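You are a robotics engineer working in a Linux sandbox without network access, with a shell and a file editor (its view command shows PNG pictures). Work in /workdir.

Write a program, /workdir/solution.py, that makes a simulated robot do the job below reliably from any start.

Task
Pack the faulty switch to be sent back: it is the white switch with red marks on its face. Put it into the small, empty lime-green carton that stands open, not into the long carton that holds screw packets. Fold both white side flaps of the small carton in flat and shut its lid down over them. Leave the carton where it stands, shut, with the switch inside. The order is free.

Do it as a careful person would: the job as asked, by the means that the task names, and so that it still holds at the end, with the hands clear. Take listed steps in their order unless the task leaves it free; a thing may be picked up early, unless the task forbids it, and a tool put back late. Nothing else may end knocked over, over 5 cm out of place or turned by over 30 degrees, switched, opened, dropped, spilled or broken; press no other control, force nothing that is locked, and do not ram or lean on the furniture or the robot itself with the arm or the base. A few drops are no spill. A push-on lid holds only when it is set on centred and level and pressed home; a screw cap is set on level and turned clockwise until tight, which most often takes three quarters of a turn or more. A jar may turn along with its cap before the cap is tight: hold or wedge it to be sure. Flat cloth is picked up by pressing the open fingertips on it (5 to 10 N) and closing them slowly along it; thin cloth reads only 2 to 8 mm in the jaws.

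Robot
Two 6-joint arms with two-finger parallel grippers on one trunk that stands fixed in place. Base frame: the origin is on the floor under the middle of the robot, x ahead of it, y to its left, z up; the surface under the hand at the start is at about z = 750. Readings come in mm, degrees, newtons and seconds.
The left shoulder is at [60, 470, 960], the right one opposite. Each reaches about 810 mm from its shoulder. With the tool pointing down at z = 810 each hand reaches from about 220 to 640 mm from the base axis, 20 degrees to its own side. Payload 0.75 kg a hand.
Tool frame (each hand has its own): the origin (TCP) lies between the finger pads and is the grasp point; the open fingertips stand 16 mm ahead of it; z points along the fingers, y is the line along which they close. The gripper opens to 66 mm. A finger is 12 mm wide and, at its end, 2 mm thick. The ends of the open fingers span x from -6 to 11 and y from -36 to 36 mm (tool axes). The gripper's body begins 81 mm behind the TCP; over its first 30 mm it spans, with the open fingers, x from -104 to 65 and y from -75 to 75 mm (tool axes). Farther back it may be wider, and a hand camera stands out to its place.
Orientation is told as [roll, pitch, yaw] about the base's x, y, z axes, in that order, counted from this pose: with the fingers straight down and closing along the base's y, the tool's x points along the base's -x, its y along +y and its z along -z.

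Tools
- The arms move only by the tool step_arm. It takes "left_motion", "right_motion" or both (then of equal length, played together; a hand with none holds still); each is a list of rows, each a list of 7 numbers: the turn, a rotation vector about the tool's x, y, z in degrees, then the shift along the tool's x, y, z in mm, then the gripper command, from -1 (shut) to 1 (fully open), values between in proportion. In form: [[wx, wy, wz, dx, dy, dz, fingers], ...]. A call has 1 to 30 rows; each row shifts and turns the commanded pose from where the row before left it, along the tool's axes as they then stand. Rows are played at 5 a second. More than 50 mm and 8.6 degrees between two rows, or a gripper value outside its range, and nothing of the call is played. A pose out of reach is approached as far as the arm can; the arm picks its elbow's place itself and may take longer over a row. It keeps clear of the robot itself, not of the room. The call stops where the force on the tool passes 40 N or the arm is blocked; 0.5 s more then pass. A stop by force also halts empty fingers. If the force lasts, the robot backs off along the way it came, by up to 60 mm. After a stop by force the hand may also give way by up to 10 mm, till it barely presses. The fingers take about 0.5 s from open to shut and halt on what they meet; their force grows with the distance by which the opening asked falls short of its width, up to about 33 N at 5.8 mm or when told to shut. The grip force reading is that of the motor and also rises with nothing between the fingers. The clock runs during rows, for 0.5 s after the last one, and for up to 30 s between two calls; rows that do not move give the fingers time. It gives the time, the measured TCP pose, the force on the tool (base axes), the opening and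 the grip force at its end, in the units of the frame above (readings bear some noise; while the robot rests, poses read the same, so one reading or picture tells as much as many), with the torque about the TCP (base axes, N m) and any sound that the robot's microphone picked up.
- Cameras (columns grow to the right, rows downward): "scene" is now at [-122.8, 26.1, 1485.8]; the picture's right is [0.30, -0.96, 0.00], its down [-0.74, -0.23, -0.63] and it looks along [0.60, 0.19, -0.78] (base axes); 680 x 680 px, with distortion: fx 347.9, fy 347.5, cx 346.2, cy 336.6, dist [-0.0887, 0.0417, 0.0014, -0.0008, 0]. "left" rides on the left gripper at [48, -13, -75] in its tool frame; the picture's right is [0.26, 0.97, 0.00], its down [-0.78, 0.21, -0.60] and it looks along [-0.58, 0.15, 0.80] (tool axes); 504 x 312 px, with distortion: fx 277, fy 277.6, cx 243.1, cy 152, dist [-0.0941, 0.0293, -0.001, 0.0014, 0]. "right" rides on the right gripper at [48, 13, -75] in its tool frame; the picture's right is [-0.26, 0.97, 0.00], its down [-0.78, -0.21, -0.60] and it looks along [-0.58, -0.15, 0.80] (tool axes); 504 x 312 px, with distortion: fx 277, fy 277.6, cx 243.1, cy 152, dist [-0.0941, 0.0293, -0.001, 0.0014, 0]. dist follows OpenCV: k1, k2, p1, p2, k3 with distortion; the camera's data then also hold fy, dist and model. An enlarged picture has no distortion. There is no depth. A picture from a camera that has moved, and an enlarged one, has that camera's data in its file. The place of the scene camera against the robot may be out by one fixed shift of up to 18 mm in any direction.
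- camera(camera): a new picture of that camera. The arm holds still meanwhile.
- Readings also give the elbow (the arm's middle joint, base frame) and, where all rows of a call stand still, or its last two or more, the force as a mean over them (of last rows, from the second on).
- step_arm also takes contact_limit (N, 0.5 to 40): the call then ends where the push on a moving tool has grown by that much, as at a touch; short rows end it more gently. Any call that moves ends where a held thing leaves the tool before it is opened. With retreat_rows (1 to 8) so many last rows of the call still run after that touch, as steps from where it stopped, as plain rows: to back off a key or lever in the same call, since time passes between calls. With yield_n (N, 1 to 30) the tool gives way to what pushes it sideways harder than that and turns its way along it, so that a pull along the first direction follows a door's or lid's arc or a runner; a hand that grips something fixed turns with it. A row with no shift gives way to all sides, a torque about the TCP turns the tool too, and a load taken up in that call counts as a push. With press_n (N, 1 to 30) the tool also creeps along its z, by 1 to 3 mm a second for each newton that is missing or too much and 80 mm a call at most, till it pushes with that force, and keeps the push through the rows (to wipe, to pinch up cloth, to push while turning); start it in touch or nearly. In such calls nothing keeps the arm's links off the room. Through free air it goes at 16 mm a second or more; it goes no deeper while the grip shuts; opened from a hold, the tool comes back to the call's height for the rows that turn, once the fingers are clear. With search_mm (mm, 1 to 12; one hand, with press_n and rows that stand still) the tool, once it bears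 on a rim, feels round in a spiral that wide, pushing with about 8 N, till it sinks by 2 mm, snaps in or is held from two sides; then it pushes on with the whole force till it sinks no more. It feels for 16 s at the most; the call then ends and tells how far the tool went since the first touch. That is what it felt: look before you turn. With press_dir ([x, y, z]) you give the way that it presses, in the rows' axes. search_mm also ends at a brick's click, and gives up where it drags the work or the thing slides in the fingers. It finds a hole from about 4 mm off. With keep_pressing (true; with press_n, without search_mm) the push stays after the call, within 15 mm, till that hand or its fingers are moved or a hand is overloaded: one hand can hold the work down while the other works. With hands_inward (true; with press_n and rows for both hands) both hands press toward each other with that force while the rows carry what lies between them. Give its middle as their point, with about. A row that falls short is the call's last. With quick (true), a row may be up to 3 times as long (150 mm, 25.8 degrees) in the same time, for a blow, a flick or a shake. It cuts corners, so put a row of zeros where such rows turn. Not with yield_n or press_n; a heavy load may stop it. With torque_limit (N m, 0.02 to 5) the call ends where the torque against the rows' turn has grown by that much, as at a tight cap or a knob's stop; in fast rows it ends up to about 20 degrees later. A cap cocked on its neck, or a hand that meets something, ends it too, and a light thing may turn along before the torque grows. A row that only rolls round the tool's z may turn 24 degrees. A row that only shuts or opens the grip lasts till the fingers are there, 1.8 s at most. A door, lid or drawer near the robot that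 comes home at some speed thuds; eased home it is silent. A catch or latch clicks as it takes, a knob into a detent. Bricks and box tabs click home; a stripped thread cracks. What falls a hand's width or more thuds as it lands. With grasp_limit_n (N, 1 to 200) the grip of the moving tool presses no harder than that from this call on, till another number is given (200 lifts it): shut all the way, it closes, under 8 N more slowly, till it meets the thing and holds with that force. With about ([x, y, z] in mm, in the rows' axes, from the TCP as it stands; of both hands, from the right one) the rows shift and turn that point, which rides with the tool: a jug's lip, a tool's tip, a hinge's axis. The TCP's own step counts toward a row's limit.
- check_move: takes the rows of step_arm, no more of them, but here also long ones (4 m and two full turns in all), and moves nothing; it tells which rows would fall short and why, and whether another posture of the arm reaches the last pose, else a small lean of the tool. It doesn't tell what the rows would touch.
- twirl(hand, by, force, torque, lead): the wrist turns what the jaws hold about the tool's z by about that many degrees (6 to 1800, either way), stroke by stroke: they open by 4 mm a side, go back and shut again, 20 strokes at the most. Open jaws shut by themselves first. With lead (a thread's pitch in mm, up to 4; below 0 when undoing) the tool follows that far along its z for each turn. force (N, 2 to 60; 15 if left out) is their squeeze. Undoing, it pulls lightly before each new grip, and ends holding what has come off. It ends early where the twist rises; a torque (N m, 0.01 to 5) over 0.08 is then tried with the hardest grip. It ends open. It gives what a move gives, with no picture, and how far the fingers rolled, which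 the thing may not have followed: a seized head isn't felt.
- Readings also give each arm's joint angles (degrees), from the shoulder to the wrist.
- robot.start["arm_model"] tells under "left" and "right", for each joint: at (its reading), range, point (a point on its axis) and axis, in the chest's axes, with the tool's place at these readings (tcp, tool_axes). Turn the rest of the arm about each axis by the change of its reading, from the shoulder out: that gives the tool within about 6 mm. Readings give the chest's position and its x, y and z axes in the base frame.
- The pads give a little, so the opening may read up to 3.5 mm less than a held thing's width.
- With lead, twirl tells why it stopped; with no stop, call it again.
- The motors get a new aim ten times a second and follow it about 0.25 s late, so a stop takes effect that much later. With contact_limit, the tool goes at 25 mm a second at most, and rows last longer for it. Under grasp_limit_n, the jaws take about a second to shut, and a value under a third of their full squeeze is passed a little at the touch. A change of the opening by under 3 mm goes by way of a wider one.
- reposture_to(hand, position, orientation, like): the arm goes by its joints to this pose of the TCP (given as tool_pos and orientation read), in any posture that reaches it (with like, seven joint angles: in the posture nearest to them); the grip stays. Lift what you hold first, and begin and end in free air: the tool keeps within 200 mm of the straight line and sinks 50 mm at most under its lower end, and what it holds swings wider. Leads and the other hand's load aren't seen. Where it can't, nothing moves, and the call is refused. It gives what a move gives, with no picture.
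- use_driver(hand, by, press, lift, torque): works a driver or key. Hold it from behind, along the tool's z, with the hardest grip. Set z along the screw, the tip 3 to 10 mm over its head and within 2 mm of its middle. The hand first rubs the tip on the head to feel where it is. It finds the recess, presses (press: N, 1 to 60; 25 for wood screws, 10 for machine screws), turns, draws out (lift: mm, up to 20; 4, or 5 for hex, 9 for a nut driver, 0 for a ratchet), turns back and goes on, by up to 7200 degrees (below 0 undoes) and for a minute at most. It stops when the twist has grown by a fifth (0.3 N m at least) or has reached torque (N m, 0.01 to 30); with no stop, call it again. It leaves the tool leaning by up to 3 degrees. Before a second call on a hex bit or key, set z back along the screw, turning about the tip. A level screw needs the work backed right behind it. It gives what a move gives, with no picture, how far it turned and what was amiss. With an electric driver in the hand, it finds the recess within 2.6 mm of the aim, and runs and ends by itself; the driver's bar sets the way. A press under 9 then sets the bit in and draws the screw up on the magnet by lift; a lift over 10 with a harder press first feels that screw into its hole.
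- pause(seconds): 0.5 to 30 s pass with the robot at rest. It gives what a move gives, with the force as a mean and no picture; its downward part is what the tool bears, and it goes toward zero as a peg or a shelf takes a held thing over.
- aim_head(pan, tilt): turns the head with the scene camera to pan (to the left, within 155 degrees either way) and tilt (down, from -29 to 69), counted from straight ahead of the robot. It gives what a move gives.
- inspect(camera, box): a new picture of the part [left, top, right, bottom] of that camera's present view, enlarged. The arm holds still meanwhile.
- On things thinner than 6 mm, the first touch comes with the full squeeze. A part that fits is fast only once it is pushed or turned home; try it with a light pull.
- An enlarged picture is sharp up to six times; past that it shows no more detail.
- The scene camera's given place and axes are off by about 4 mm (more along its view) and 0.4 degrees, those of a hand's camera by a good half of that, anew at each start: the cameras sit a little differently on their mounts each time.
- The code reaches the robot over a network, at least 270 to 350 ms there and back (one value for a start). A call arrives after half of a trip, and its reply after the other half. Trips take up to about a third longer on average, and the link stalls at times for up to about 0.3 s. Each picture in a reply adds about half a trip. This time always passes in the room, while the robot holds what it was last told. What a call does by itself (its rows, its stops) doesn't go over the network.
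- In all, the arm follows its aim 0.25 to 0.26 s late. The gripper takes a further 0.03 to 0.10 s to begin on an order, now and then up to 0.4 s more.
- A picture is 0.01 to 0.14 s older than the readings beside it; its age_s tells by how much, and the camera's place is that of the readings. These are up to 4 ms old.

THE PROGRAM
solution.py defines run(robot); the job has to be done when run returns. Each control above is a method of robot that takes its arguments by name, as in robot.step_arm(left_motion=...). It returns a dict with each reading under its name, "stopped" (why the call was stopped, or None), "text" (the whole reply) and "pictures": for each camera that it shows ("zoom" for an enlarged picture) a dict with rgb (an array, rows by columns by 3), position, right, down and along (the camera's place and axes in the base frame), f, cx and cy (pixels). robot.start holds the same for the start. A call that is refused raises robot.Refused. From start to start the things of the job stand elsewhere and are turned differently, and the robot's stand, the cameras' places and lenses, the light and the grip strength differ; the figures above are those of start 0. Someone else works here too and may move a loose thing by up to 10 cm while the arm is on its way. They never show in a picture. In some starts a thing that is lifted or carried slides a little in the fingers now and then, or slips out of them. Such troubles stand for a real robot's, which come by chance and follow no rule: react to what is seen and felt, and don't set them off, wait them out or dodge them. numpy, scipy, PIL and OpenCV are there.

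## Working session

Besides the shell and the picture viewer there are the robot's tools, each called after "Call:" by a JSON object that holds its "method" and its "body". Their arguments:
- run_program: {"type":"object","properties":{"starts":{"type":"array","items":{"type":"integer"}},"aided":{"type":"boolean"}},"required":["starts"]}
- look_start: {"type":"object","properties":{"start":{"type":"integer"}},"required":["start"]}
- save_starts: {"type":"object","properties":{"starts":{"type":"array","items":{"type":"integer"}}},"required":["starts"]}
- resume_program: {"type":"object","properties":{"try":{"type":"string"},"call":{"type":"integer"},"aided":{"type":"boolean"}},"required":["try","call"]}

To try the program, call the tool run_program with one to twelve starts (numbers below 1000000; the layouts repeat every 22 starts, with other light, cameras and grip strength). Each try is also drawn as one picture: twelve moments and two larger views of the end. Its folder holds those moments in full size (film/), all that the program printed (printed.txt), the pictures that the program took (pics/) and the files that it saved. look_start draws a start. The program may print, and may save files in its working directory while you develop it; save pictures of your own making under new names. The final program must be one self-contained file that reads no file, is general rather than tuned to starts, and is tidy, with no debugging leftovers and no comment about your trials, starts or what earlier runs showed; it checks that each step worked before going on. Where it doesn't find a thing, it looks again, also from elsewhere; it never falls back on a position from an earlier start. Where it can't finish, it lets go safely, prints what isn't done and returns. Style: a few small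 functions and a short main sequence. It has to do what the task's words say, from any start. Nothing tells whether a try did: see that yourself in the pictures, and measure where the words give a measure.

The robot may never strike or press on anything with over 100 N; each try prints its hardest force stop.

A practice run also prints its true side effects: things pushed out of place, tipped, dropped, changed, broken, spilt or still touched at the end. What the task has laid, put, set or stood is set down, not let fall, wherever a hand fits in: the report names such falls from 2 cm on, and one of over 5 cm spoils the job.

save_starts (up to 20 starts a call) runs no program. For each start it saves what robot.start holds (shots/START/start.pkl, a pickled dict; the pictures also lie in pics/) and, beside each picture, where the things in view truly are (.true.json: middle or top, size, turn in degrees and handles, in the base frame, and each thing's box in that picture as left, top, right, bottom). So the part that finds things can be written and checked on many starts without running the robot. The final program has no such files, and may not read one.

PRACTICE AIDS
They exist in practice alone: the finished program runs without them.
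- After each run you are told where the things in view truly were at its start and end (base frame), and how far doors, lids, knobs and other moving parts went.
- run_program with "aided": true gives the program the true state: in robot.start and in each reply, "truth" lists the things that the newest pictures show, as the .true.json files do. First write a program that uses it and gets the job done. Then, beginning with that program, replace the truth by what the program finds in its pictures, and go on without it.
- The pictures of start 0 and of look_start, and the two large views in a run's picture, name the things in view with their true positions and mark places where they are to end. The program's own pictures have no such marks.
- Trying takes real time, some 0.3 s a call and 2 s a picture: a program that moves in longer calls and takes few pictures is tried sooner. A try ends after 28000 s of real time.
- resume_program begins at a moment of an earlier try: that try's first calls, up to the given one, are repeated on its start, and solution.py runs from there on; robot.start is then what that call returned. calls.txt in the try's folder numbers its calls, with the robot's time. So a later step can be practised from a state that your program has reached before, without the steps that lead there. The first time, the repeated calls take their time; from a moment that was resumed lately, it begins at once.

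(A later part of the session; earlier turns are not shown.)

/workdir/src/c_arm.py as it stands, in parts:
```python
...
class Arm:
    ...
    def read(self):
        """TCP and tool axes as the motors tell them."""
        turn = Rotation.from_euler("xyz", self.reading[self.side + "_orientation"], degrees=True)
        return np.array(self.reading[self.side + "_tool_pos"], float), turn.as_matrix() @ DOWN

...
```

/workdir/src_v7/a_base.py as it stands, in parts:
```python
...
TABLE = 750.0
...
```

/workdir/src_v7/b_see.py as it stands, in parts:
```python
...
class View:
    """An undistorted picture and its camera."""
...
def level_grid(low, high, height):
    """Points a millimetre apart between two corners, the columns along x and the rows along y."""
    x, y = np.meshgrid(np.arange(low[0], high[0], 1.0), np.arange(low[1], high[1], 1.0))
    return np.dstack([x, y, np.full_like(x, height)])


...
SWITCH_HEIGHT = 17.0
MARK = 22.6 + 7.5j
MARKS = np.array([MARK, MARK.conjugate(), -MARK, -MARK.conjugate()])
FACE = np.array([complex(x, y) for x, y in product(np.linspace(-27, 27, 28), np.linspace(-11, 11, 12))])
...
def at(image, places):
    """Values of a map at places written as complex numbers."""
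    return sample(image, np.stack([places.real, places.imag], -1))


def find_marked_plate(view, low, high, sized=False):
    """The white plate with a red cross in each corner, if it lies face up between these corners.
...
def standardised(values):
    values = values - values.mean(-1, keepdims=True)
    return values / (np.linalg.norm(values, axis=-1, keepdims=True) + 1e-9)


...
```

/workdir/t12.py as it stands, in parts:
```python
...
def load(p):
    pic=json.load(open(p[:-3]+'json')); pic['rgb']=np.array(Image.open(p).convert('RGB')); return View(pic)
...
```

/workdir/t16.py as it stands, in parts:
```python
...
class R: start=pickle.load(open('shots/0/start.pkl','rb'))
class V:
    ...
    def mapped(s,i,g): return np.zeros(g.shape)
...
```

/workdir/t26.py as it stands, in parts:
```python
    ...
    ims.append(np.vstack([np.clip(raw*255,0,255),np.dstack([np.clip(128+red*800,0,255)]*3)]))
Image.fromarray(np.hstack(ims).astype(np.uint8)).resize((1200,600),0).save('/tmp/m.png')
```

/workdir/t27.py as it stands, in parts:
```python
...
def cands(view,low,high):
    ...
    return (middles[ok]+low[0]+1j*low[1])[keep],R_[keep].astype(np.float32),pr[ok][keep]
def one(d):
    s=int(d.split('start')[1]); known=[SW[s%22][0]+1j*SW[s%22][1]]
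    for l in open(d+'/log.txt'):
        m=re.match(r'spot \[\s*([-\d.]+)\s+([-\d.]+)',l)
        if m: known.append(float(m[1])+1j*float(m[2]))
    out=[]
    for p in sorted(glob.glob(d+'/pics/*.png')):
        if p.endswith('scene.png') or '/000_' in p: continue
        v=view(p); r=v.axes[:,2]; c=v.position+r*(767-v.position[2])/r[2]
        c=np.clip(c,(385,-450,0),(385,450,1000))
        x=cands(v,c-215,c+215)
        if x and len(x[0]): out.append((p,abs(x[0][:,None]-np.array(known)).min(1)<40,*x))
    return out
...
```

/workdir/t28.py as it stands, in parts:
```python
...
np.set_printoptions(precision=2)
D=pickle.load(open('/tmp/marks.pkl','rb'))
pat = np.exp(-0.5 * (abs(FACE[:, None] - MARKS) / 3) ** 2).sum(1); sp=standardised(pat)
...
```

```bash
cd /workdir && cat > t29.py <<'EOF'
import sys,json
sys.argv[1:]=['[]']
from t16 import *
from PIL import Image
def view(p):
    j=json.load(open(p[:-4]+'.json')); j['rgb']=np.array(Image.open(p).convert('RGB')); return View(j)
D={d[0]:d for d in pickle.load(open('/tmp/marks.pkl','rb'))}
pat = np.exp(-0.5 * (abs(FACE[:, None] - MARKS) / 3) ** 2).sum(1); sp=standardised(pat)
ims=[]
for n,tr in [('025_start117/029_zoom',1),('022_start95/006_zoom',1),('023_start98/108_zoom',1),('022_start94/009_right',1),('025_start117/025_left',1),('025_start128/132_zoom',0),('022_start93/012_zoom',0),('022_start88/011_zoom',0),('018_start71/060_zoom',0),('024_start108/006_zoom',0)]:
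    p='runs/'+n.replace('/','/pics/')+'.png'; _,true,mid,R,pr=D[p]
    S=standardised(np.maximum(R-np.median(R,1)[:,None],0))@sp*(true==bool(tr))*(pr>.02); c=mid[S.argmax()]; print(n,np.round(c),S.max().round(2)); c=np.array([c.real,c.imag])
    v=view(p); ims.append(v.mapped(v.rgb, level_grid(c-45, c+45, TABLE + SWITCH_HEIGHT))[:90,:90])
Image.fromarray(np.vstack([np.hstack(ims[:5]),np.hstack(ims[5:])]).astype(np.uint8)).resize((1125,450)).save('/tmp/m.png')
EOF
python3 t29.py
```

```text
025_start117/029_zoom (392-205j) 0.78
022_start95/006_zoom (418-205j) 0.79
023_start98/108_zoom (366+65j) 0.79
022_start94/009_right (410-15j) 0.79
025_start117/025_left (388-197j) 0.86
025_start128/132_zoom (540+108j) 0.8
022_start93/012_zoom (496+45j) 0.8
022_start88/011_zoom (522+98j) 0.8
018_start71/060_zoom (474+52j) 0.8
024_start108/006_zoom (574+145j) 0.8
```

View /tmp/m.png

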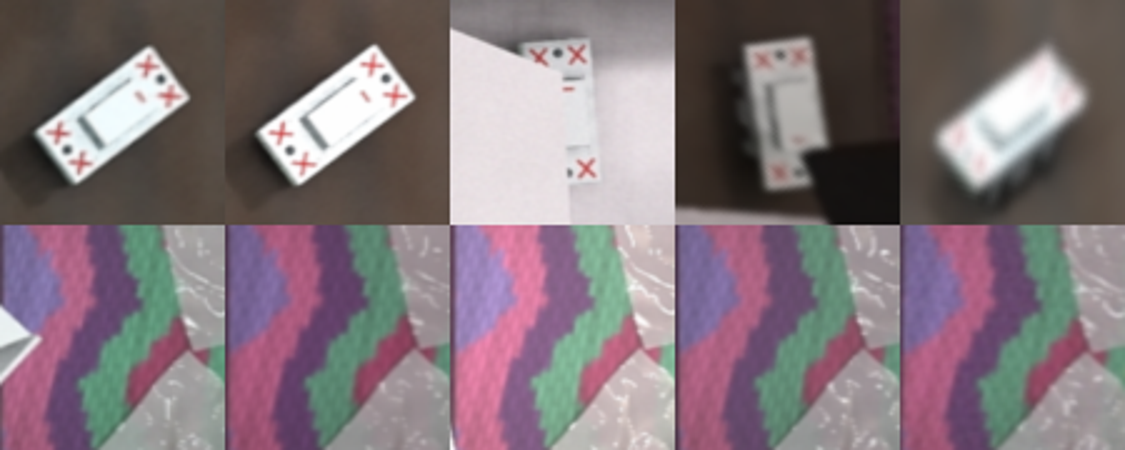

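```bash
cd /workdir && cat > t30.py <<'EOF'
import sys,json
sys.argv[1:]=['[]']
from t16 import *
from PIL import Image
np.set_printoptions(precision=2)
def view(p):
    j=json.load(open(p[:-4]+'.json')); j['rgb']=np.array(Image.open(p).convert('RGB')); return View(j)
D={d[0]:d for d in pickle.load(open('/tmp/marks.pkl','rb'))}
pat = np.exp(-0.5 * (abs(FACE[:, None] - MARKS) / 3) ** 2).sum(1); sp=standardised(pat)
p='runs/025_start117/pics/029_zoom.png'; _,true,mid,R,pr=D[p]
S=standardised(R)@sp; print(mid[true],S[true],pr[true])
v=view(p); c=np.array([392,-205,750])
rgb = v.mapped(v.rgb, level_grid(c-45, c+45, TABLE + SWITCH_HEIGHT)) / np.percentile(v.pale, 99.8)
rgb = cv2.GaussianBlur(rgb, (0, 0), 1.8)
red, pale = rgb[..., 0] - rgb[..., 1:].max(2), rgb.min(2)
pk=(red == cv2.dilate(red, np.ones((9, 9))))&(pale>0.2)&(red - cv2.blur(red, (15, 15)) > 0.02)
print([(int(x),int(y),round(float(red[y,x]),3)) for y,x in np.argwhere(pk)])
print((R[(S*true).argmax()].reshape(28,12).T*100).round().astype(int)[::2])
EOF
python3 t30.py; grep "^spot" runs/025_start117/log.txt | head -4;  grep "^spot" runs/022_start95/log.txt | head -4
```

```text
[392.5-204.88j 397. -198.88j 392.5-204.88j 397. -198.88j] [0.76 0.69 0.79 0.71] [0.14 0.14 0.14 0.14]
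[(59, 26, 0.177), (56, 38, 0.03), (68, 38, 0.201), (23, 53, 0.174), (32, 65, 0.173)]
[[ 2  2  2  1  1  1  0 -1 -2 -4 -5 -6 -6 -5 -5 -4 -4 -2  2  3  0 -1  2  9 17 19 14  7]
 [ 2  2  1  1  1  0 -1 -2 -3 -5 -6 -6 -6 -5 -5 -5 -4 -2  2  3  1 -1  2  9 18 20 14  8]
 [ 2  1  1  0 -2 -3 -5 -5 -5 -5 -5 -5 -5 -5 -5 -5 -5 -5 -3 -2 -3 -4 -3  1  6  7  5  4]
 [ 1  0  0 -1 -3 -5 -6 -6 -5 -4 -5 -5 -5 -5 -5 -5 -5 -5 -5 -5 -5 -5 -3 -1  1  2  3  4]
 [ 2  5  9  9  4 -2 -5 -6 -6 -5 -5 -5 -5 -5 -5 -5 -5 -5 -5 -5 -3 -1  0  2  3  4  4  4]
 [ 2  9 15 14  7  0 -4 -6 -6 -6 -5 -5 -5 -5 -5 -6 -5 -4 -2 -1  0  2  3  3  4  4  4  5]]
spot [ 396.3 -205.9  750. ] -37.0
spot [ 393.6 -204.3  752.5] -37.2
spot [ 392.9 -203.8  752.7] -37.3
spot [332.5 -32.7 750. ] -58.2
spot [ 414.1 -203.2  750. ] -36.9
spot [ 407.9 -201.8  751.3] -37.3
spot [ 407.4 -201.6  751.2] -37.3
spot [349.6 -28.9 750. ] -55.8
```

```bash
cd /workdir && cat >> t30.py <<'EOF'
spots = np.argwhere(pk) @ [1j, 1]
first, second = np.nonzero(np.triu(abs(abs(spots[:, None] - spots) / abs(2 * MARK) - 1) < 0.13))
middles = np.tile((spots[first] + spots[second]) / 2, 2)
turns = np.concatenate([(spots[first] - spots[second]) / (2 * mark) for mark in MARKS[:2]])
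faces = middles[:, None] + turns[:, None] * FACE
for m,t,f in zip(middles,turns,faces): print(m,round(np.degrees(np.angle(t))),(standardised(at(red,f))@sp).round(2),np.percentile(at(pale,f),25).round(2))
EOF
python3 t30.py | tail -9; grep -n "^def at" -A3 src/b_see.py; python3 -c "
import numpy as np,scipy,cv2; print(np.__version__,scipy.__version__,cv2.__version__)"
```

```text
 [ 2  9 15 14  7  0 -4 -6 -6 -6 -5 -5 -5 -5 -5 -6 -5 -4 -2 -1  0  2  3  3  4  4  4  5]]
(41+39.5j) -55 0.73 0.63
(45.5+45.5j) -74 0.83 0.58
(45.5+45.5j) -37 0.97 0.8
(50+51.5j) -55 0.73 0.62
(41+39.5j) -19 0.75 0.63
(45.5+45.5j) -37 0.97 0.8
(45.5+45.5j) 0 0.81 0.54
(50+51.5j) -19 0.72 0.6
217:def at(image, places):
218-    """Values of a map at places written as complex numbers."""
219-    return sample(image, np.stack([places.real, places.imag], -1))
220-
2.3.5 1.16.1 4.12.0
```

```bash
cd /workdir && python3 - <<'EOF'
import sys
s=open('t27.py').read(); s=s[:s.index('def one(d)')]
exec(s)
np.set_printoptions(precision=2)
v=view('runs/025_start117/pics/029_zoom.png'); r=v.axes[:,2]; c=v.position+r*(767-v.position[2])/r[2]; print(c)
c=np.clip(c,(385,-450,0),(385,450,1000))
mid,R,pr=cands(v,c-215,c+215)
pat = np.exp(-0.5 * (abs(FACE[:, None] - MARKS) / 3) ** 2).sum(1); sp=standardised(pat)
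n=abs(mid-(392-205j))<30; print(mid[n],(standardised(R)@sp)[n])
print(find_marked_plate(v,c-215,c+215))
rgb = v.mapped(v.rgb, level_grid(c-215, c+215, TABLE + SWITCH_HEIGHT)) / np.percentile(v.pale, 99.8)
rgb = cv2.GaussianBlur(rgb, (0, 0), 1.8)
red, pale = rgb[..., 0] - rgb[..., 1:].max(2), rgb.min(2)
pk=(red == cv2.dilate(red, np.ones((9, 9))))&(pale>0.2)&(red - cv2.blur(red, (15, 15)) > 0.02)
S=np.argwhere(pk)@[1j,1]+(c[0]-215)+1j*(c[1]-215); print(S[abs(S-(392-205j))<40], red.dtype)
EOF
```

```text
[374.35   0.62 767.  ]
[392.5-204.88j 397. -198.88j 392.5-204.88j 397. -198.88j] [0.76 0.69 0.79 0.71]
Switch(foot=array([ 391.86, -205.25,  750.  ]), yaw=np.float64(-1.5915050176774248))
[403.-212.38j 415.-212.38j 370.-197.38j 379.-185.38j] float32
```

```bash
cd /workdir && ls && cat src/b_see.py
```

```text
__pycache__
an1.py
an2.py
an3.py
an4.py
build.sh
exp
final.sh
fitdev.py
fl.sh
lg.sh
mkreg.py
mont.py
pics
reg.py
reg2.py
runs
shots
solution.py
src
src_v1
src_v2
src_v3
src_v4
src_v5
src_v6
src_v7
start0
sub.py
t1.py
t10.py
t11.py
t12.py
t13.py
t14.py
t15.py
t16.py
t17.py
t18.py
t19.py
t2.py
t20.py
t21.py
t22.py
t23.py
t24.py
t25.py
t26.py
t27.py
t28.py
t29.py
t3.py
t30.py
t4.py
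t5.py
t6.py
t7.py
t8.py
t9.py
tab.py
# ---------------------------------------------------------------- seeing

TIGHT, LOOSE = 0.15, 5.0


class View:
    """An undistorted picture and its camera."""

    def __init__(self, picture):
        self.lens = np.array([[picture["f"], 0, picture["cx"]],
                              [0, picture.get("fy", picture["f"]), picture["cy"]], [0, 0, 1]])
        rgb = cv2.undistort(np.asarray(picture["rgb"]), self.lens, np.array(picture.get("dist", [0.0] * 5)))
        self.rgb = cv2.GaussianBlur(rgb.astype(np.float32), (0, 0), 0.7)
        self.position = np.array(picture["position"], float)
        self.axes = np.array([picture["right"], picture["down"], picture["along"]], float).T
        self.hidden = np.zeros(rgb.shape[:2], np.uint8)
        self.pale = self.rgb.min(2)
        self.lime = self.rgb[..., 1] - self.rgb[..., [0, 2]].max(2)

    def project(self, points):
        seen = (points - self.position) @ self.axes @ self.lens.T
        return seen[..., :2] / np.maximum(seen[..., 2:], 1.0)

    def rays(self, pixels):
        return np.c_[pixels, np.ones(len(pixels))] @ np.linalg.inv(self.lens).T @ self.axes.T

    def shows(self, pixels):
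        return sample(1 - self.hidden, pixels, order=0, mode="constant") > 0

    @cached_property
    def colours(self):
        """How much each pixel looks like white card and like lime print, from 0 to 1."""
        top = self.rgb.max(2) + 8
        bright = np.clip((self.pale / np.percentile(self.pale, 99) - 0.3) / 0.25, 0, 1)
        plain = np.clip((self.pale / top - 0.62) / 0.12, 0, 1)
        return np.dstack([bright * plain, np.clip((self.lime / top - 0.1) / 0.12, 0, 1)])

    def depth(self, points):
        return (points - self.position) @ self.axes[:, 2]

    def mapped(self, image, grid):
        """What an image of this view shows at a grid of points."""
        return cv2.remap(image, self.project(grid).astype(np.float32), None, cv2.INTER_LINEAR)


def level_grid(low, high, height):
    """Points a millimetre apart between two corners, the columns along x and the rows along y."""
    x, y = np.meshgrid(np.arange(low[0], high[0], 1.0), np.arange(low[1], high[1], 1.0))
    return np.dstack([x, y, np.full_like(x, height)])


def sample(image, pixels, order=1, mode="nearest"):
    return ndimage.map_coordinates(image, [pixels[..., 1], pixels[..., 0]], order=order, mode=mode)


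def trace(view, panels, pixels):
    """Colour and depth of the carton's nearest panel at these pixels."""
    rays = view.rays(pixels)
    corners = panels - view.position
    rims = np.cross(corners, np.roll(corners, -1, 1))
    colour, depth = np.full(len(rays), OTHER), np.full(len(rays), np.inf)
    for corner, rim, outer in zip(corners[:, 0], rims, OUTER_COLOURS):
        normal = rim.sum(0)
        facing = normal @ corner
        distance = facing / (rays @ normal + 1e-9)
        hit = (rays @ rim.T * facing > 0).all(1) & (distance < depth)
        colour[hit], depth[hit] = outer if facing < 0 else WHITE, distance[hit]
    return colour, depth


def match_carton(view, guesses, span, cell):
    """Slide each guess's outline over the picture by up to span pixels; the best come first."""
    colours = view.colours - np.float32([0.35, 0])
    colours[view.hidden > 0] = 0
    small = cv2.resize(colours, None, fx=1 / cell, fy=1 / cell, interpolation=cv2.INTER_AREA)
    slide, margin = int(span / cell), 80
    small = np.pad(small, ((margin, margin), (margin, margin), (0, 0)))
    found = []
    for guess in guesses:
        panels = guess.panels()
        cells = view.project(panels).reshape(-1, 2) / cell
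        left, top = np.maximum(cells.min(0) - 3, slide - margin).astype(int)
        right, bottom = np.minimum(cells.max(0) + 4, np.array(small.shape[1::-1]) - margin - slide).astype(int)
        if right <= left or bottom <= top:
            continue
        grid = np.dstack(np.meshgrid(np.arange(left, right), np.arange(top, bottom)))
        colour = trace(view, panels, (grid.reshape(-1, 2) + 0.5) * cell - 0.5)[0].reshape(grid.shape[:2])
        white, green = colour == WHITE, colour == GREEN
        around = cv2.dilate(white.astype(np.uint8), np.ones((5, 5))) > 0
        pattern = np.dstack([white * 1.0 - (around & ~white), green * 1.5 - white])
        window = small[top + margin - slide:bottom + margin + slide, left + margin - slide:right + margin + slide]
        scores = cv2.matchTemplate(window, pattern.astype(np.float32), cv2.TM_CCORR)
        _, score, _, best = cv2.minMaxLoc(scores / np.sqrt((pattern ** 2).sum()))
        middle = guess.origin + 65 * UP
        ray = view.rays([view.project(middle) + (np.array(best) - slide) * cell])[0]
        origin = view.position + ray * (middle[2] - view.position[2]) / ray[2] - 65 * UP
        found.append((score, replace(guess, origin=origin)))
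    return [carton for _, carton in sorted(found, key=lambda item: -item[0])]


def edge_on(view, panel):
    normal, sight = np.cross(panel[1] - panel[0], panel[3] - panel[0]), panel[0] - view.position
    return abs(normal @ sight) < 0.12 * np.linalg.norm(normal) * np.linalg.norm(sight)


def edge_points(panels, spots):
    panel, corner, share = spots
    return panels[panel, corner] * (1 - share[:, None]) + panels[panel, (corner + 1) % 4] * share[:, None]


def find_edges(view, carton, reach):
    """Spots on the carton's visible outlines, their normals, and the edges found along these.

    Also tells which edges are strong, and which have to show because the colour changes there.
    """
    panels = carton.panels()
    telling = [i for i in range(1, len(panels)) if not (i in FLAP_PANELS and edge_on(view, panels[i]))]
    spots = [g.ravel() for g in np.meshgrid(telling, np.arange(4), np.linspace(0.06, 0.94, 12))]
    points = edge_points(panels, spots)
    pixels = view.project(points)
    along = view.project(edge_points(panels, spots[:2] + [spots[2] + 0.05])) - pixels
    length = np.linalg.norm(along, axis=1) + 1e-9
    normal = along[:, ::-1] * [-1, 1] / length[:, None]
    (before, near), (after, far) = (trace(view, panels, pixels + step * normal) for step in (-2, 2))
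    in_front = trace(view, panels, pixels)[1] > view.depth(points) - 1
    white = (before == WHITE) | (after == WHITE)
    gap = np.maximum(near, far) > np.minimum(near, far) + 15
    wide = np.equal([trace(view, panels, pixels + step * normal)[0] for step in (-5, 5)], [before, after]).all(0)
    keep = (((before != after) | (white & gap)) & in_front & wide & view.shows(pixels)
            & (length > 0.3 * np.median(length)))
    colour = np.where(white, WHITE, GREEN)
    rising = (1 * (after == colour) - (before == colour))[keep, None]
    pixels, normal = pixels[keep], normal[keep]
    steps = np.arange(-reach - 1, reach + 1.1, 0.5)
    line = pixels[:, None] + steps[:, None] * normal[:, None]
    profile = np.where(white[keep, None], sample(view.pale, line), sample(view.lime, line))
    rise = (profile[:, 4:] - profile[:, :-4]) * view.shows(line[:, 2:-2])
    contrast = np.where(rising, rising * rise, abs(rise))
    best = (contrast * np.exp(-0.5 * (steps[2:-2] / reach) ** 2)).argmax(1)
    rows = np.arange(len(best))
    return [s[keep] for s in spots], normal, line[rows, best + 2], contrast[rows, best] > 8, rising[:, 0] != 0


def miscoloured(view, carton):
    """How many spots of a grid over the carton show lime where it is white, or white where it is lime."""
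    panels = carton.panels()
    corners = view.project(panels).reshape(-1, 2)
    pixels = np.dstack(np.meshgrid(*np.linspace(corners.min(0), corners.max(0), 30).T)).reshape(-1, 2)
    colour = trace(view, panels, pixels)[0] * view.shows(pixels)
    white, green = (sample(view.colours[..., layer], pixels) for layer in range(2))
    return green[colour == WHITE].sum() + white[colour == GREEN].sum()


def fit_carton(view, guess, reaches, slack):
    """Fit the carton's outlines to the picture; gives the support for the fit, and the carton.

    slack tells how far height, tilt and hinge angles may differ from the guess. Support is the
    count of outline spots seen in place, less a price for each one missing and for wrong colours.
    """
    height, tilt, *angles = slack
    spread = np.array([300, 300, height, tilt, tilt, 100, *angles])

    def varied(change):
        return Carton(guess.origin + change[:3], rotation(change[3:6]) @ guess.axes,
                      tuple(guess.angles + change[6:]))

    def misfit(change):
        return ((view.project(edge_points(varied(change).panels(), spots)) - found) * normal).sum(1) * strong

    def cost(change):
        miss = misfit(change)
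        return np.r_[miss / (1 + (miss / (0.7 + reach / 5)) ** 2) ** 0.4, change / spread]

    change = np.zeros(9)
    for reach in reaches:
        spots, normal, found, strong, due = find_edges(view, varied(change), reach)
        if strong.sum() < 20:
            return -np.inf, guess
        change = least_squares(cost, change, max_nfev=8).x
    in_place = np.clip(np.where(strong, 2 - abs(misfit(change)), -2), -0.5 - due, 1).sum()
    return in_place - miscoloured(view, varied(change)), varied(change)


def best_fit(view, guesses, reaches, slack):
    """The best supported fit, or None; panels stand as in the first guess unless that is clearly wrong."""
    fits = []
    for guess in guesses:
        turned = np.not_equal(guess.angles, guesses[0].angles)
        support, carton = fit_carton(view, guess, reaches, (*slack[:2], *np.where(turned, LOOSE, slack[2])))
        fits.append((support - 15 * turned.any(), carton))
    support, carton = max(fits, key=lambda fit: fit[0], default=(0, None))
    note("fit", view, support, carton, [f[0] for f in fits])
    return carton if support > 40 else None


def locate_carton(view, shapes, slack):
    """The carton close to where these guesses have it, in a picture that shows it large."""
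    guesses = list(shapes)
    for shape in shapes:
        guesses += match_carton(view, [shape.turned(yaw) for yaw in range(-12, 13, 4)], 60, 4)[:2]
    return best_fit(view, guesses, (14, 9, 5, 3), slack)


SWITCH_HEIGHT = 17.0
MARK = 22.6 + 7.5j
MARKS = np.array([MARK, MARK.conjugate(), -MARK, -MARK.conjugate()])
FACE = np.array([complex(x, y) for x, y in product(np.linspace(-27, 27, 28), np.linspace(-11, 11, 12))])


@dataclass(frozen=True)
class Switch:
    """The middle of its underside and the direction of its length."""
    foot: np.ndarray
    yaw: float


def at(image, places):
    """Values of a map at places written as complex numbers."""
    return sample(image, np.stack([places.real, places.imag], -1))


def find_marked_plate(view, low, high, sized=False):
    """The white plate with a red cross in each corner, if it lies face up between these corners.

    With sized, its height comes from how large it looks instead of from the table's.
    """
    rgb = view.mapped(view.rgb, level_grid(low, high, TABLE + SWITCH_HEIGHT)) / np.percentile(view.pale, 99.8)
    rgb = cv2.GaussianBlur(rgb, (0, 0), 1.8)
    red, pale = rgb[..., 0] - rgb[..., 1:].max(2), rgb.min(2)
    peaks = (red == cv2.dilate(red, np.ones((9, 9)))) & (red - cv2.blur(red, (15, 15)) > 0.02) & (pale > 0.2)
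    spots = np.argwhere(peaks) @ [1j, 1]
    first, second = np.nonzero(np.triu(abs(abs(spots[:, None] - spots) / abs(2 * MARK) - 1) < 0.13))
    if not len(first):
        return None
    middles = np.tile((spots[first] + spots[second]) / 2, 2)
    turns = np.concatenate([(spots[first] - spots[second]) / (2 * mark) for mark in MARKS[:2]])
    faces = middles[:, None] + turns[:, None] * FACE
    pattern = np.exp(-0.5 * (abs(FACE[:, None] - MARKS) / 3) ** 2).sum(1)
    likeness = standardised(at(red, faces)) @ standardised(pattern)
    likeness[np.percentile(at(pale, faces), 25, axis=1) < 0.3] = 0
    best = likeness.argmax()
    if likeness[best] < 0.78:
        return None
    marks = middles[best] + turns[best] * MARKS
    patch = np.array([complex(*p) for p in product(range(-5, 6), repeat=2) if np.hypot(*p) < 5.5])
    for _ in range(3):
        redness = at(red, marks[:, None] + patch)
        weight = np.maximum(redness - np.median(redness, 1)[:, None], 1e-9)
        marks = marks + weight @ patch / weight.sum(1)
    turn = np.vdot(MARKS, marks) / np.vdot(MARKS, MARKS)
    top = np.array([low[0] + marks.mean().real, low[1] + marks.mean().imag, TABLE + SWITCH_HEIGHT])
    top = view.position + (top - view.position) / abs(turn) if sized else top
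    return Switch(top - SWITCH_HEIGHT * UP, np.degrees(np.angle(turn)))


def find_fallen_switch(view, low, high, carton, earlier):
    """The switch any way up: dark spots on the carton's floor, or a white block that the earlier view lacks."""
    grid = level_grid(low, high, TABLE + SWITCH_HEIGHT / 2)
    pixels, pale = view.project(grid), view.mapped(view.pale, grid)
    depth = trace(view, carton.panels(), pixels.reshape(-1, 2))[1].reshape(pale.shape)
    floor = carton.contains(grid) & (depth > view.depth(grid)) & view.shows(pixels)
    spots = ndimage.binary_erosion(floor, iterations=8) & (pale < 0.7 * ndimage.grey_closing(pale, 9))
    note("fallen", spots.sum())
    if spots.sum() > 70:
        return Switch(np.r_[grid[spots].mean(0)[:2], TABLE], 0)
    white, white_before = (seen.mapped(seen.colours, grid)[..., 0] > 0.3 for seen in (view, earlier))
    white &= np.isinf(depth) & (pale > 1.6 * ndimage.grey_opening(pale, 45))
    blobs = ndimage.label(ndimage.binary_opening(ndimage.binary_closing(white, iterations=4), iterations=4))[0]
    for number in set(blobs[pale > 0.75 * np.percentile(view.pale, 99.8)]) - {0}:
        blob = blobs == number
        corners = cv2.boxPoints(cv2.minAreaRect(np.float32(grid[blob][:, :2])))
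        sides = np.diff(corners[:3], axis=0)
        width, length = sorted(np.linalg.norm(sides, axis=1))
        note("blob", corners.mean(0), length, width, white_before[blob].mean(), blob.sum())
        if 45 < length < 72 and 17 < width < 42 and white_before[blob].mean() < 0.4:
            return Switch(np.r_[corners.mean(0), TABLE], bearing(max(sides, key=np.linalg.norm)))
    return None


def standardised(values):
    values = values - values.mean(-1, keepdims=True)
    return values / (np.linalg.norm(values, axis=-1, keepdims=True) + 1e-9)


CARTON_LOOKS = [(None, TIGHT), (0, TIGHT), (0, LOOSE), (20, LOOSE), (-20, LOOSE)]


class Head:
    """The scene camera and its latest sight of the carton."""

    def __init__(self, robot):
        self.robot = robot
        self.error = np.zeros(3)
        self.carton = None
        self.wide = self.before_lifting = None

    def corrected(self, picture):
        view = View(picture)
        view.position -= self.error
        return view

    def look(self, pan):
        self.robot.aim_head(pan=pan, tilt=55)
        self.wide = self.corrected(self.robot.camera(camera="scene")["pictures"]["scene"])
        return self.wide

    def zoom(self, point, half):
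        size = np.array(self.wide.hidden.shape[::-1])
        middle = np.clip(self.wide.project(point), half, size - half)
        box = [int(v) for v in (*(middle - half), *(middle + half))]
        return self.corrected(self.robot.inspect(camera="scene", box=box)["pictures"]["zoom"])

    def search_carton(self, shapes, pan, slack):
        """Look for a carton of one of these shapes all over the work area."""
        view, matches = self.look(pan), []
        for shape in shapes:
            guesses = [Carton(np.array([x, y, TABLE]), rotation(yaw * UP), shape.angles)
                       for x, y, yaw in product((280, 420), range(-420, 421, 120), range(0, 360, 10))]
            matches += match_carton(view, guesses, 36, 3)[:12]
        return best_fit(view, matches, (6, 4, 2), slack)

    def find_carton(self, part=None, looks=CARTON_LOOKS):
        """Find the carton where it last stood, or else anywhere; part is a panel that may have turned."""
        first = self.carton is None
        shapes = [Carton(np.zeros(3), np.eye(3)) if first else self.carton]
        if part is not None:
            shapes += [self.carton.opened(part, angle) for angle in (0, 25, 60, 100, 160)]
        for pan, give in looks:
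            slack = (15 if first else 0.3, 0.1, give)
            near = self.carton if pan is None else self.search_carton(shapes, pan, slack)
            if near:
                guesses = [replace(near, angles=shape.angles) for shape in shapes] + [near] * (give == LOOSE)
                seen = locate_carton(self.zoom(near.origin + 80 * UP, 90), guesses, slack)
                if seen:
                    return self.remember(seen)
        raise Trouble("the small carton was not found")

    def remember(self, seen):
        """Keep the carton as standing level on the table; its first sight corrects the camera's height."""
        error = (seen.origin[2] - TABLE) * UP
        if self.carton is None:
            self.error = error
            self.wide.position -= error
        angles = tuple(0 if seen.is_flat(part) else angle for part, angle in enumerate(seen.angles))
        self.carton = Carton(seen.origin - error, rotation(bearing(seen.axes[:, 0]) * UP), angles)
        return self.carton

    def carton_stays(self):
        """Look again whether the carton stands as it did, as far as the arms let it be seen."""
        before = self.carton
        with suppress(Trouble):
            self.find_carton(looks=CARTON_LOOKS[:2])
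        return self.carton.apart(before) < 10

    def spot_switch(self, view, near, radius, sized=False):
        """The switch near a point in any camera's view: by its marks or, once lifted, also as a fallen thing."""
        switch = find_marked_plate(view, near - radius, near + radius, sized)
        if not switch and self.before_lifting:
            switch = find_fallen_switch(view, near - radius, near + radius, self.carton, self.before_lifting)
        note("spot", switch)
        return switch

    def find_switch(self):
        """Go over the work area in enlarged pictures, beginning beside the carton."""
        for y in sorted(range(-450, 451, 300), key=lambda y: abs(y + 150 - self.carton.origin[1])):
            point = np.array([385, y, TABLE])
            switch = self.spot_switch(self.zoom(point, 100), point, 215)
            if switch:
                return switch
        return None
```

```bash
cd /workdir && cat src/a_base.py && cat t26.py t27.py t28.py && cat final.sh build.sh
```

```text
"""Put the red-marked switch into the small lime carton, fold its flaps in and shut its lid.

Lengths are in mm and angles in degrees. The carton's own frame stands on the table under its
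middle, with x along its length and y towards the hinge of the lid. A hand pose is
[x, y, z, lean_x, lean_y, yaw]: the fingertips' place, how far they point away from straight
down, and the hand's turn about the vertical.
"""
from contextlib import suppress
from dataclasses import dataclass, replace
from functools import cache, cached_property
from itertools import product

import cv2
import numpy as np
from scipy import ndimage
from scipy.optimize import least_squares
from scipy.spatial.transform import Rotation

TABLE = 750.0
UP = np.array([0.0, 0.0, 1.0])


class Trouble(Exception):
    """A step that could not be done."""


def rotation(vector):
    return Rotation.from_rotvec(vector, degrees=True).as_matrix()


def turn_between(axes, other):
    """Rotation vector, in base axes, that takes axes to other."""
    return Rotation.from_matrix(other @ axes.T).as_rotvec(degrees=True)


def heading(angle):
    return np.array([np.cos(np.radians(angle)), np.sin(np.radians(angle)), 0.0])


def bearing(vector):
    return np.degrees(np.arctan2(vector[1], vector[0]))


def wrap(angle, period=360):
    return (angle + period / 2) % period - period / 2


# ---------------------------------------------------------------- the carton's shape

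OTHER, WHITE, GREEN = range(3)
OUTER_COLOURS = [WHITE] + [GREEN, OTHER, GREEN] * 2 + [WHITE, WHITE, GREEN, GREEN]
FLAP_PANELS = (7, 8)
LID = 2


@dataclass(frozen=True)
class Hinge:
    """A folding panel: the side it stands on, its crease's place and its length."""
    name: str
    side: np.ndarray
    offset: float
    height: float
    length: float

    def point(self, angle, radius, clear=0.0):
        """A point of the panel at this opening angle, or one that far clear of its outer face."""
        cos, sin = heading(angle)[:2]
        return (self.side * (self.offset - radius * cos + clear * sin)
                + UP * (self.height + radius * sin + clear * cos))


HINGES = [Hinge("the first side flap", heading(180), 99.6, 63.5, 69.7),
          Hinge("the second side flap", heading(0), 99.6, 63.5, 69.7),
          Hinge("the lid", heading(90), 62.0, 65.3, 126.5)]


@dataclass(frozen=True)
class Carton:
    origin: np.ndarray
    axes: np.ndarray
    angles: tuple = (130.0, 130.0, 130.0)

    def world(self, points):
        return np.asarray(points) @ self.axes.T + self.origin

    def local(self, points):
        return (np.asarray(points) - self.origin) @ self.axes

    def contains(self, points):
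        return (abs(self.local(points)[..., :2]) < (97, 60)).all(-1)

    def is_flat(self, part):
        return self.angles[part] < 8

    def opened(self, part, angle):
        return replace(self, angles=tuple(angle if i == part else a for i, a in enumerate(self.angles)))

    def turned(self, angle):
        return replace(self, axes=rotation(angle * UP) @ self.axes)

    def apart(self, other):
        """How far the walls of the two stand from each other at most."""
        return np.linalg.norm((self.panels() - other.panels())[0], axis=1).max()

    def panels(self):
        """Corners of floor, wall prints, flaps, lid and tuck lip, anticlockwise as seen from outside."""
        x, y = heading(0), heading(90)
        foot, rim = (np.array([(side * along, side * -62, height) for side in (1, -1) for along in (-100, split, 100)])
                     for split, height in ((18, 0), (25, 64.3)))
        quads = [foot[[5, 3, 2, 0]] + UP] + [[foot[i], foot[i - 5], rim[i - 5], rim[i]] for i in range(6)]
        for flap, angle in zip(HINGES[:LID], self.angles):
            root, edge = flap.point(angle, 0), flap.point(angle, flap.length)
            quads.append([root - 59 * y, root + 61 * y, edge + 58 * y, edge - 26.7 * y])
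        for half, near, far in ((100.3, (0, 1.2), (126, 1.2)), (94.5, (123, 0), (123, -21.4))):
            a, b = (HINGES[LID].point(self.angles[LID], *p) for p in (near, far))
            quads.append([a + half * x, a - half * x, b - half * x, b + half * x])
        return self.world(quads)

    def surface(self):
        """Points spread over everything but the floor."""
        points = []
        for a, b, c, d in self.panels()[1:]:
            counts = [int(np.linalg.norm(side) / 13) + 2 for side in (b - a, d - a)]
            points += list(np.linspace(np.linspace(a, b, counts[0]), np.linspace(d, c, counts[0]), counts[1]))
        return np.vstack(points)


import sys,glob,json
args=sys.argv[1:]; sys.argv[1:]=['[]']
from t16 import *
from PIL import Image
np.set_printoptions(precision=3)
def view(p):
    j=json.load(open(p[:-4]+'.json')); j['rgb']=np.array(Image.open(p).convert('RGB')); return View(j)
ims=[]
for n in ('077','079','091','093'):
    v=view(f'runs/025_start118/pics/{n}_left.png'); c=np.array([314,-100,750])
    rgb = v.mapped(v.rgb, level_grid(c-50, c+50, TABLE + SWITCH_HEIGHT)) / np.percentile(v.pale, 99.8)
    raw=rgb
    rgb = cv2.GaussianBlur(rgb, (0, 0), 1.8)
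    red, pale = rgb[..., 0] - rgb[..., 1:].max(2), rgb.min(2)
    pk=(red == cv2.dilate(red, np.ones((9, 9))))&(pale>0.2)&(red - cv2.blur(red, (15, 15)) > 0.008)
    print(n,[(int(x),int(y),round(float((red - cv2.blur(red, (15, 15)))[y,x]),3),round(float(red[y,x]),3)) for y,x in np.argwhere(pk)], find_marked_plate(v,c-90,c+90))
    ims.append(np.vstack([np.clip(raw*255,0,255),np.dstack([np.clip(128+red*800,0,255)]*3)]))
Image.fromarray(np.hstack(ims).astype(np.uint8)).resize((1200,600),0).save('/tmp/m.png')
import sys,glob,json,re
sys.argv[1:]=['[]']
from t22 import *
from PIL import Image
cv2.setNumThreads(1)
def view(p):
    j=json.load(open(p[:-4]+'.json')); j['rgb']=np.array(Image.open(p).convert('RGB')); return View(j)
SW={s:real(s)[1].foot for s in range(22)}
def cands(view,low,high):
    rgb = view.mapped(view.rgb, level_grid(low, high, TABLE + SWITCH_HEIGHT)) / np.percentile(view.pale, 99.8)
    rgb = cv2.GaussianBlur(rgb, (0, 0), 1.8)
    red, pale = rgb[..., 0] - rgb[..., 1:].max(2), rgb.min(2)
    peaks = (red == cv2.dilate(red, np.ones((9, 9)))) & (red - cv2.blur(red, (15, 15)) > 0.012) & (pale > 0.2)
    spots = np.argwhere(peaks) @ [1j, 1]; prom=(red - cv2.blur(red, (15, 15)))[peaks]
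    first, second = np.nonzero(np.triu(abs(abs(spots[:, None] - spots) / abs(2 * MARK) - 1) < 0.13))
    if not len(first): return None
    middles = np.tile((spots[first] + spots[second]) / 2, 2); pr=np.tile(np.minimum(prom[first],prom[second]),2)
    turns = np.concatenate([(spots[first] - spots[second]) / (2 * mark) for mark in MARKS[:2]])
    faces = middles[:, None] + turns[:, None] * FACE
    ok=np.percentile(at(pale, faces), 25, axis=1) >= 0.3
    if not ok.any(): return None
    R_=at(red,faces[ok]); pattern = np.exp(-0.5 * (abs(FACE[:, None] - MARKS) / 3) ** 2).sum(1)
    C=np.maximum(R_-np.median(R_,1)[:,None],0)
    keep=(standardised(C)@standardised(pattern)>0.45)|(standardised(R_)@standardised(pattern)>0.45)
    return (middles[ok]+low[0]+1j*low[1])[keep],R_[keep].astype(np.float32),pr[ok][keep]
def one(d):
    s=int(d.split('start')[1]); known=[SW[s%22][0]+1j*SW[s%22][1]]
    for l in open(d+'/log.txt'):
        m=re.match(r'spot \[\s*([-\d.]+)\s+([-\d.]+)',l)
        if m: known.append(float(m[1])+1j*float(m[2]))
    out=[]
    for p in sorted(glob.glob(d+'/pics/*.png')):
        if p.endswith('scene.png') or '/000_' in p: continue
        v=view(p); r=v.axes[:,2]; c=v.position+r*(767-v.position[2])/r[2]
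        c=np.clip(c,(385,-450,0),(385,450,1000))
        x=cands(v,c-215,c+215)
        if x and len(x[0]): out.append((p,abs(x[0][:,None]-np.array(known)).min(1)<40,*x))
    return out
D=[d for d in sorted(glob.glob('runs/01[5-9]_*')+glob.glob('runs/02*_*')) if os.path.exists(d+'/log.txt')]
with Pool() as P: pickle.dump(sum(P.map(one,D,1),[]),open('/tmp/marks.pkl','wb'))
print(len(D))
import sys
sys.argv[1:]=['[]']
from t16 import *
np.set_printoptions(precision=2)
D=pickle.load(open('/tmp/marks.pkl','rb'))
pat = np.exp(-0.5 * (abs(FACE[:, None] - MARKS) / 3) ** 2).sum(1); sp=standardised(pat)
clip=lambda R,q=50:np.maximum(R-np.percentile(R,q,axis=1)[:,None],0)
def halves(C):
    n=len(FACE)//2
    return np.minimum(*[standardised(C[:,h])@standardised(pat[h]) for h in (slice(0,n),slice(n,None))])
V_={'old':lambda R:standardised(R)@sp,'clip':lambda R:standardised(clip(R))@sp,'clip25':lambda R:standardised(clip(R,25))@sp,
    'sqrt':lambda R:standardised(clip(R)**.5)@sp,'pow.7':lambda R:standardised(clip(R)**.7)@sp,'halves':lambda R:halves(clip(R))}
T={k:[] for k in V_};F={k:[] for k in V_};names=[]
for p,true,mid,R,pr in D:
    if p[5:8] in('019','020','021'): continue
    S={k:f(R)*(pr>0.02) for k,f in V_.items()}
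    if true.any() and max((S[k]*true).max() for k in ('old','clip'))>0.62:
        names.append(p[5:])
        for k in S: T[k].append((S[k]*true).max())
    for k in S: F[k].append(((S[k]*~true).max(),p[5:],np.round(mid[(S[k]*~true).argmax()])))
print(len(names))
for k in V_:
    t=np.array(T[k]); print(k,'true lowest',np.sort(t)[:16],'median',np.median(t).round(2)); print('   false',np.array([f[0] for f in sorted(F[k],key=lambda f:-f[0])[:8]]))

for i in np.argsort(T['old']):
    r=[round(float(T[q][i]),2) for q in V_]
    if max(r)>0.78 and r[0]<0.885: print(names[i],r)
for k in ('clip','pow.7','halves'): print(k,[(round(float(a),2),b,c) for a,b,c in sorted(F[k],key=lambda f:-f[0])[:4]])
#!/bin/bash
# the tidy single file, without notes
cd /workdir; cat src/[a-e]_*.py | grep -v '^ *note(' | cat -s > /tmp/f.py
python3 - <<'PY'
import re
s=''.join(open(f'/workdir/src/{n}.py').read().strip('\n')+'\n\n\n' for n in ('a_base','b_see','c_arm','d_plan','e_job'))
s=re.sub(r'(?m)^ *note\(.*\n','',s).rstrip('\n')+'\n'
assert 'note(' not in s
open('/workdir/solution.py','w').write(s)
PY
python3 -m py_compile solution.py; wc -l solution.py; awk 'length>120{print FILENAME": "FNR": "length}' solution.py
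#!/bin/bash
cd /workdir; cat src/[a-e]_*.py src/z_debug.py $@ > solution.py; python3 -m py_compile solution.py
```

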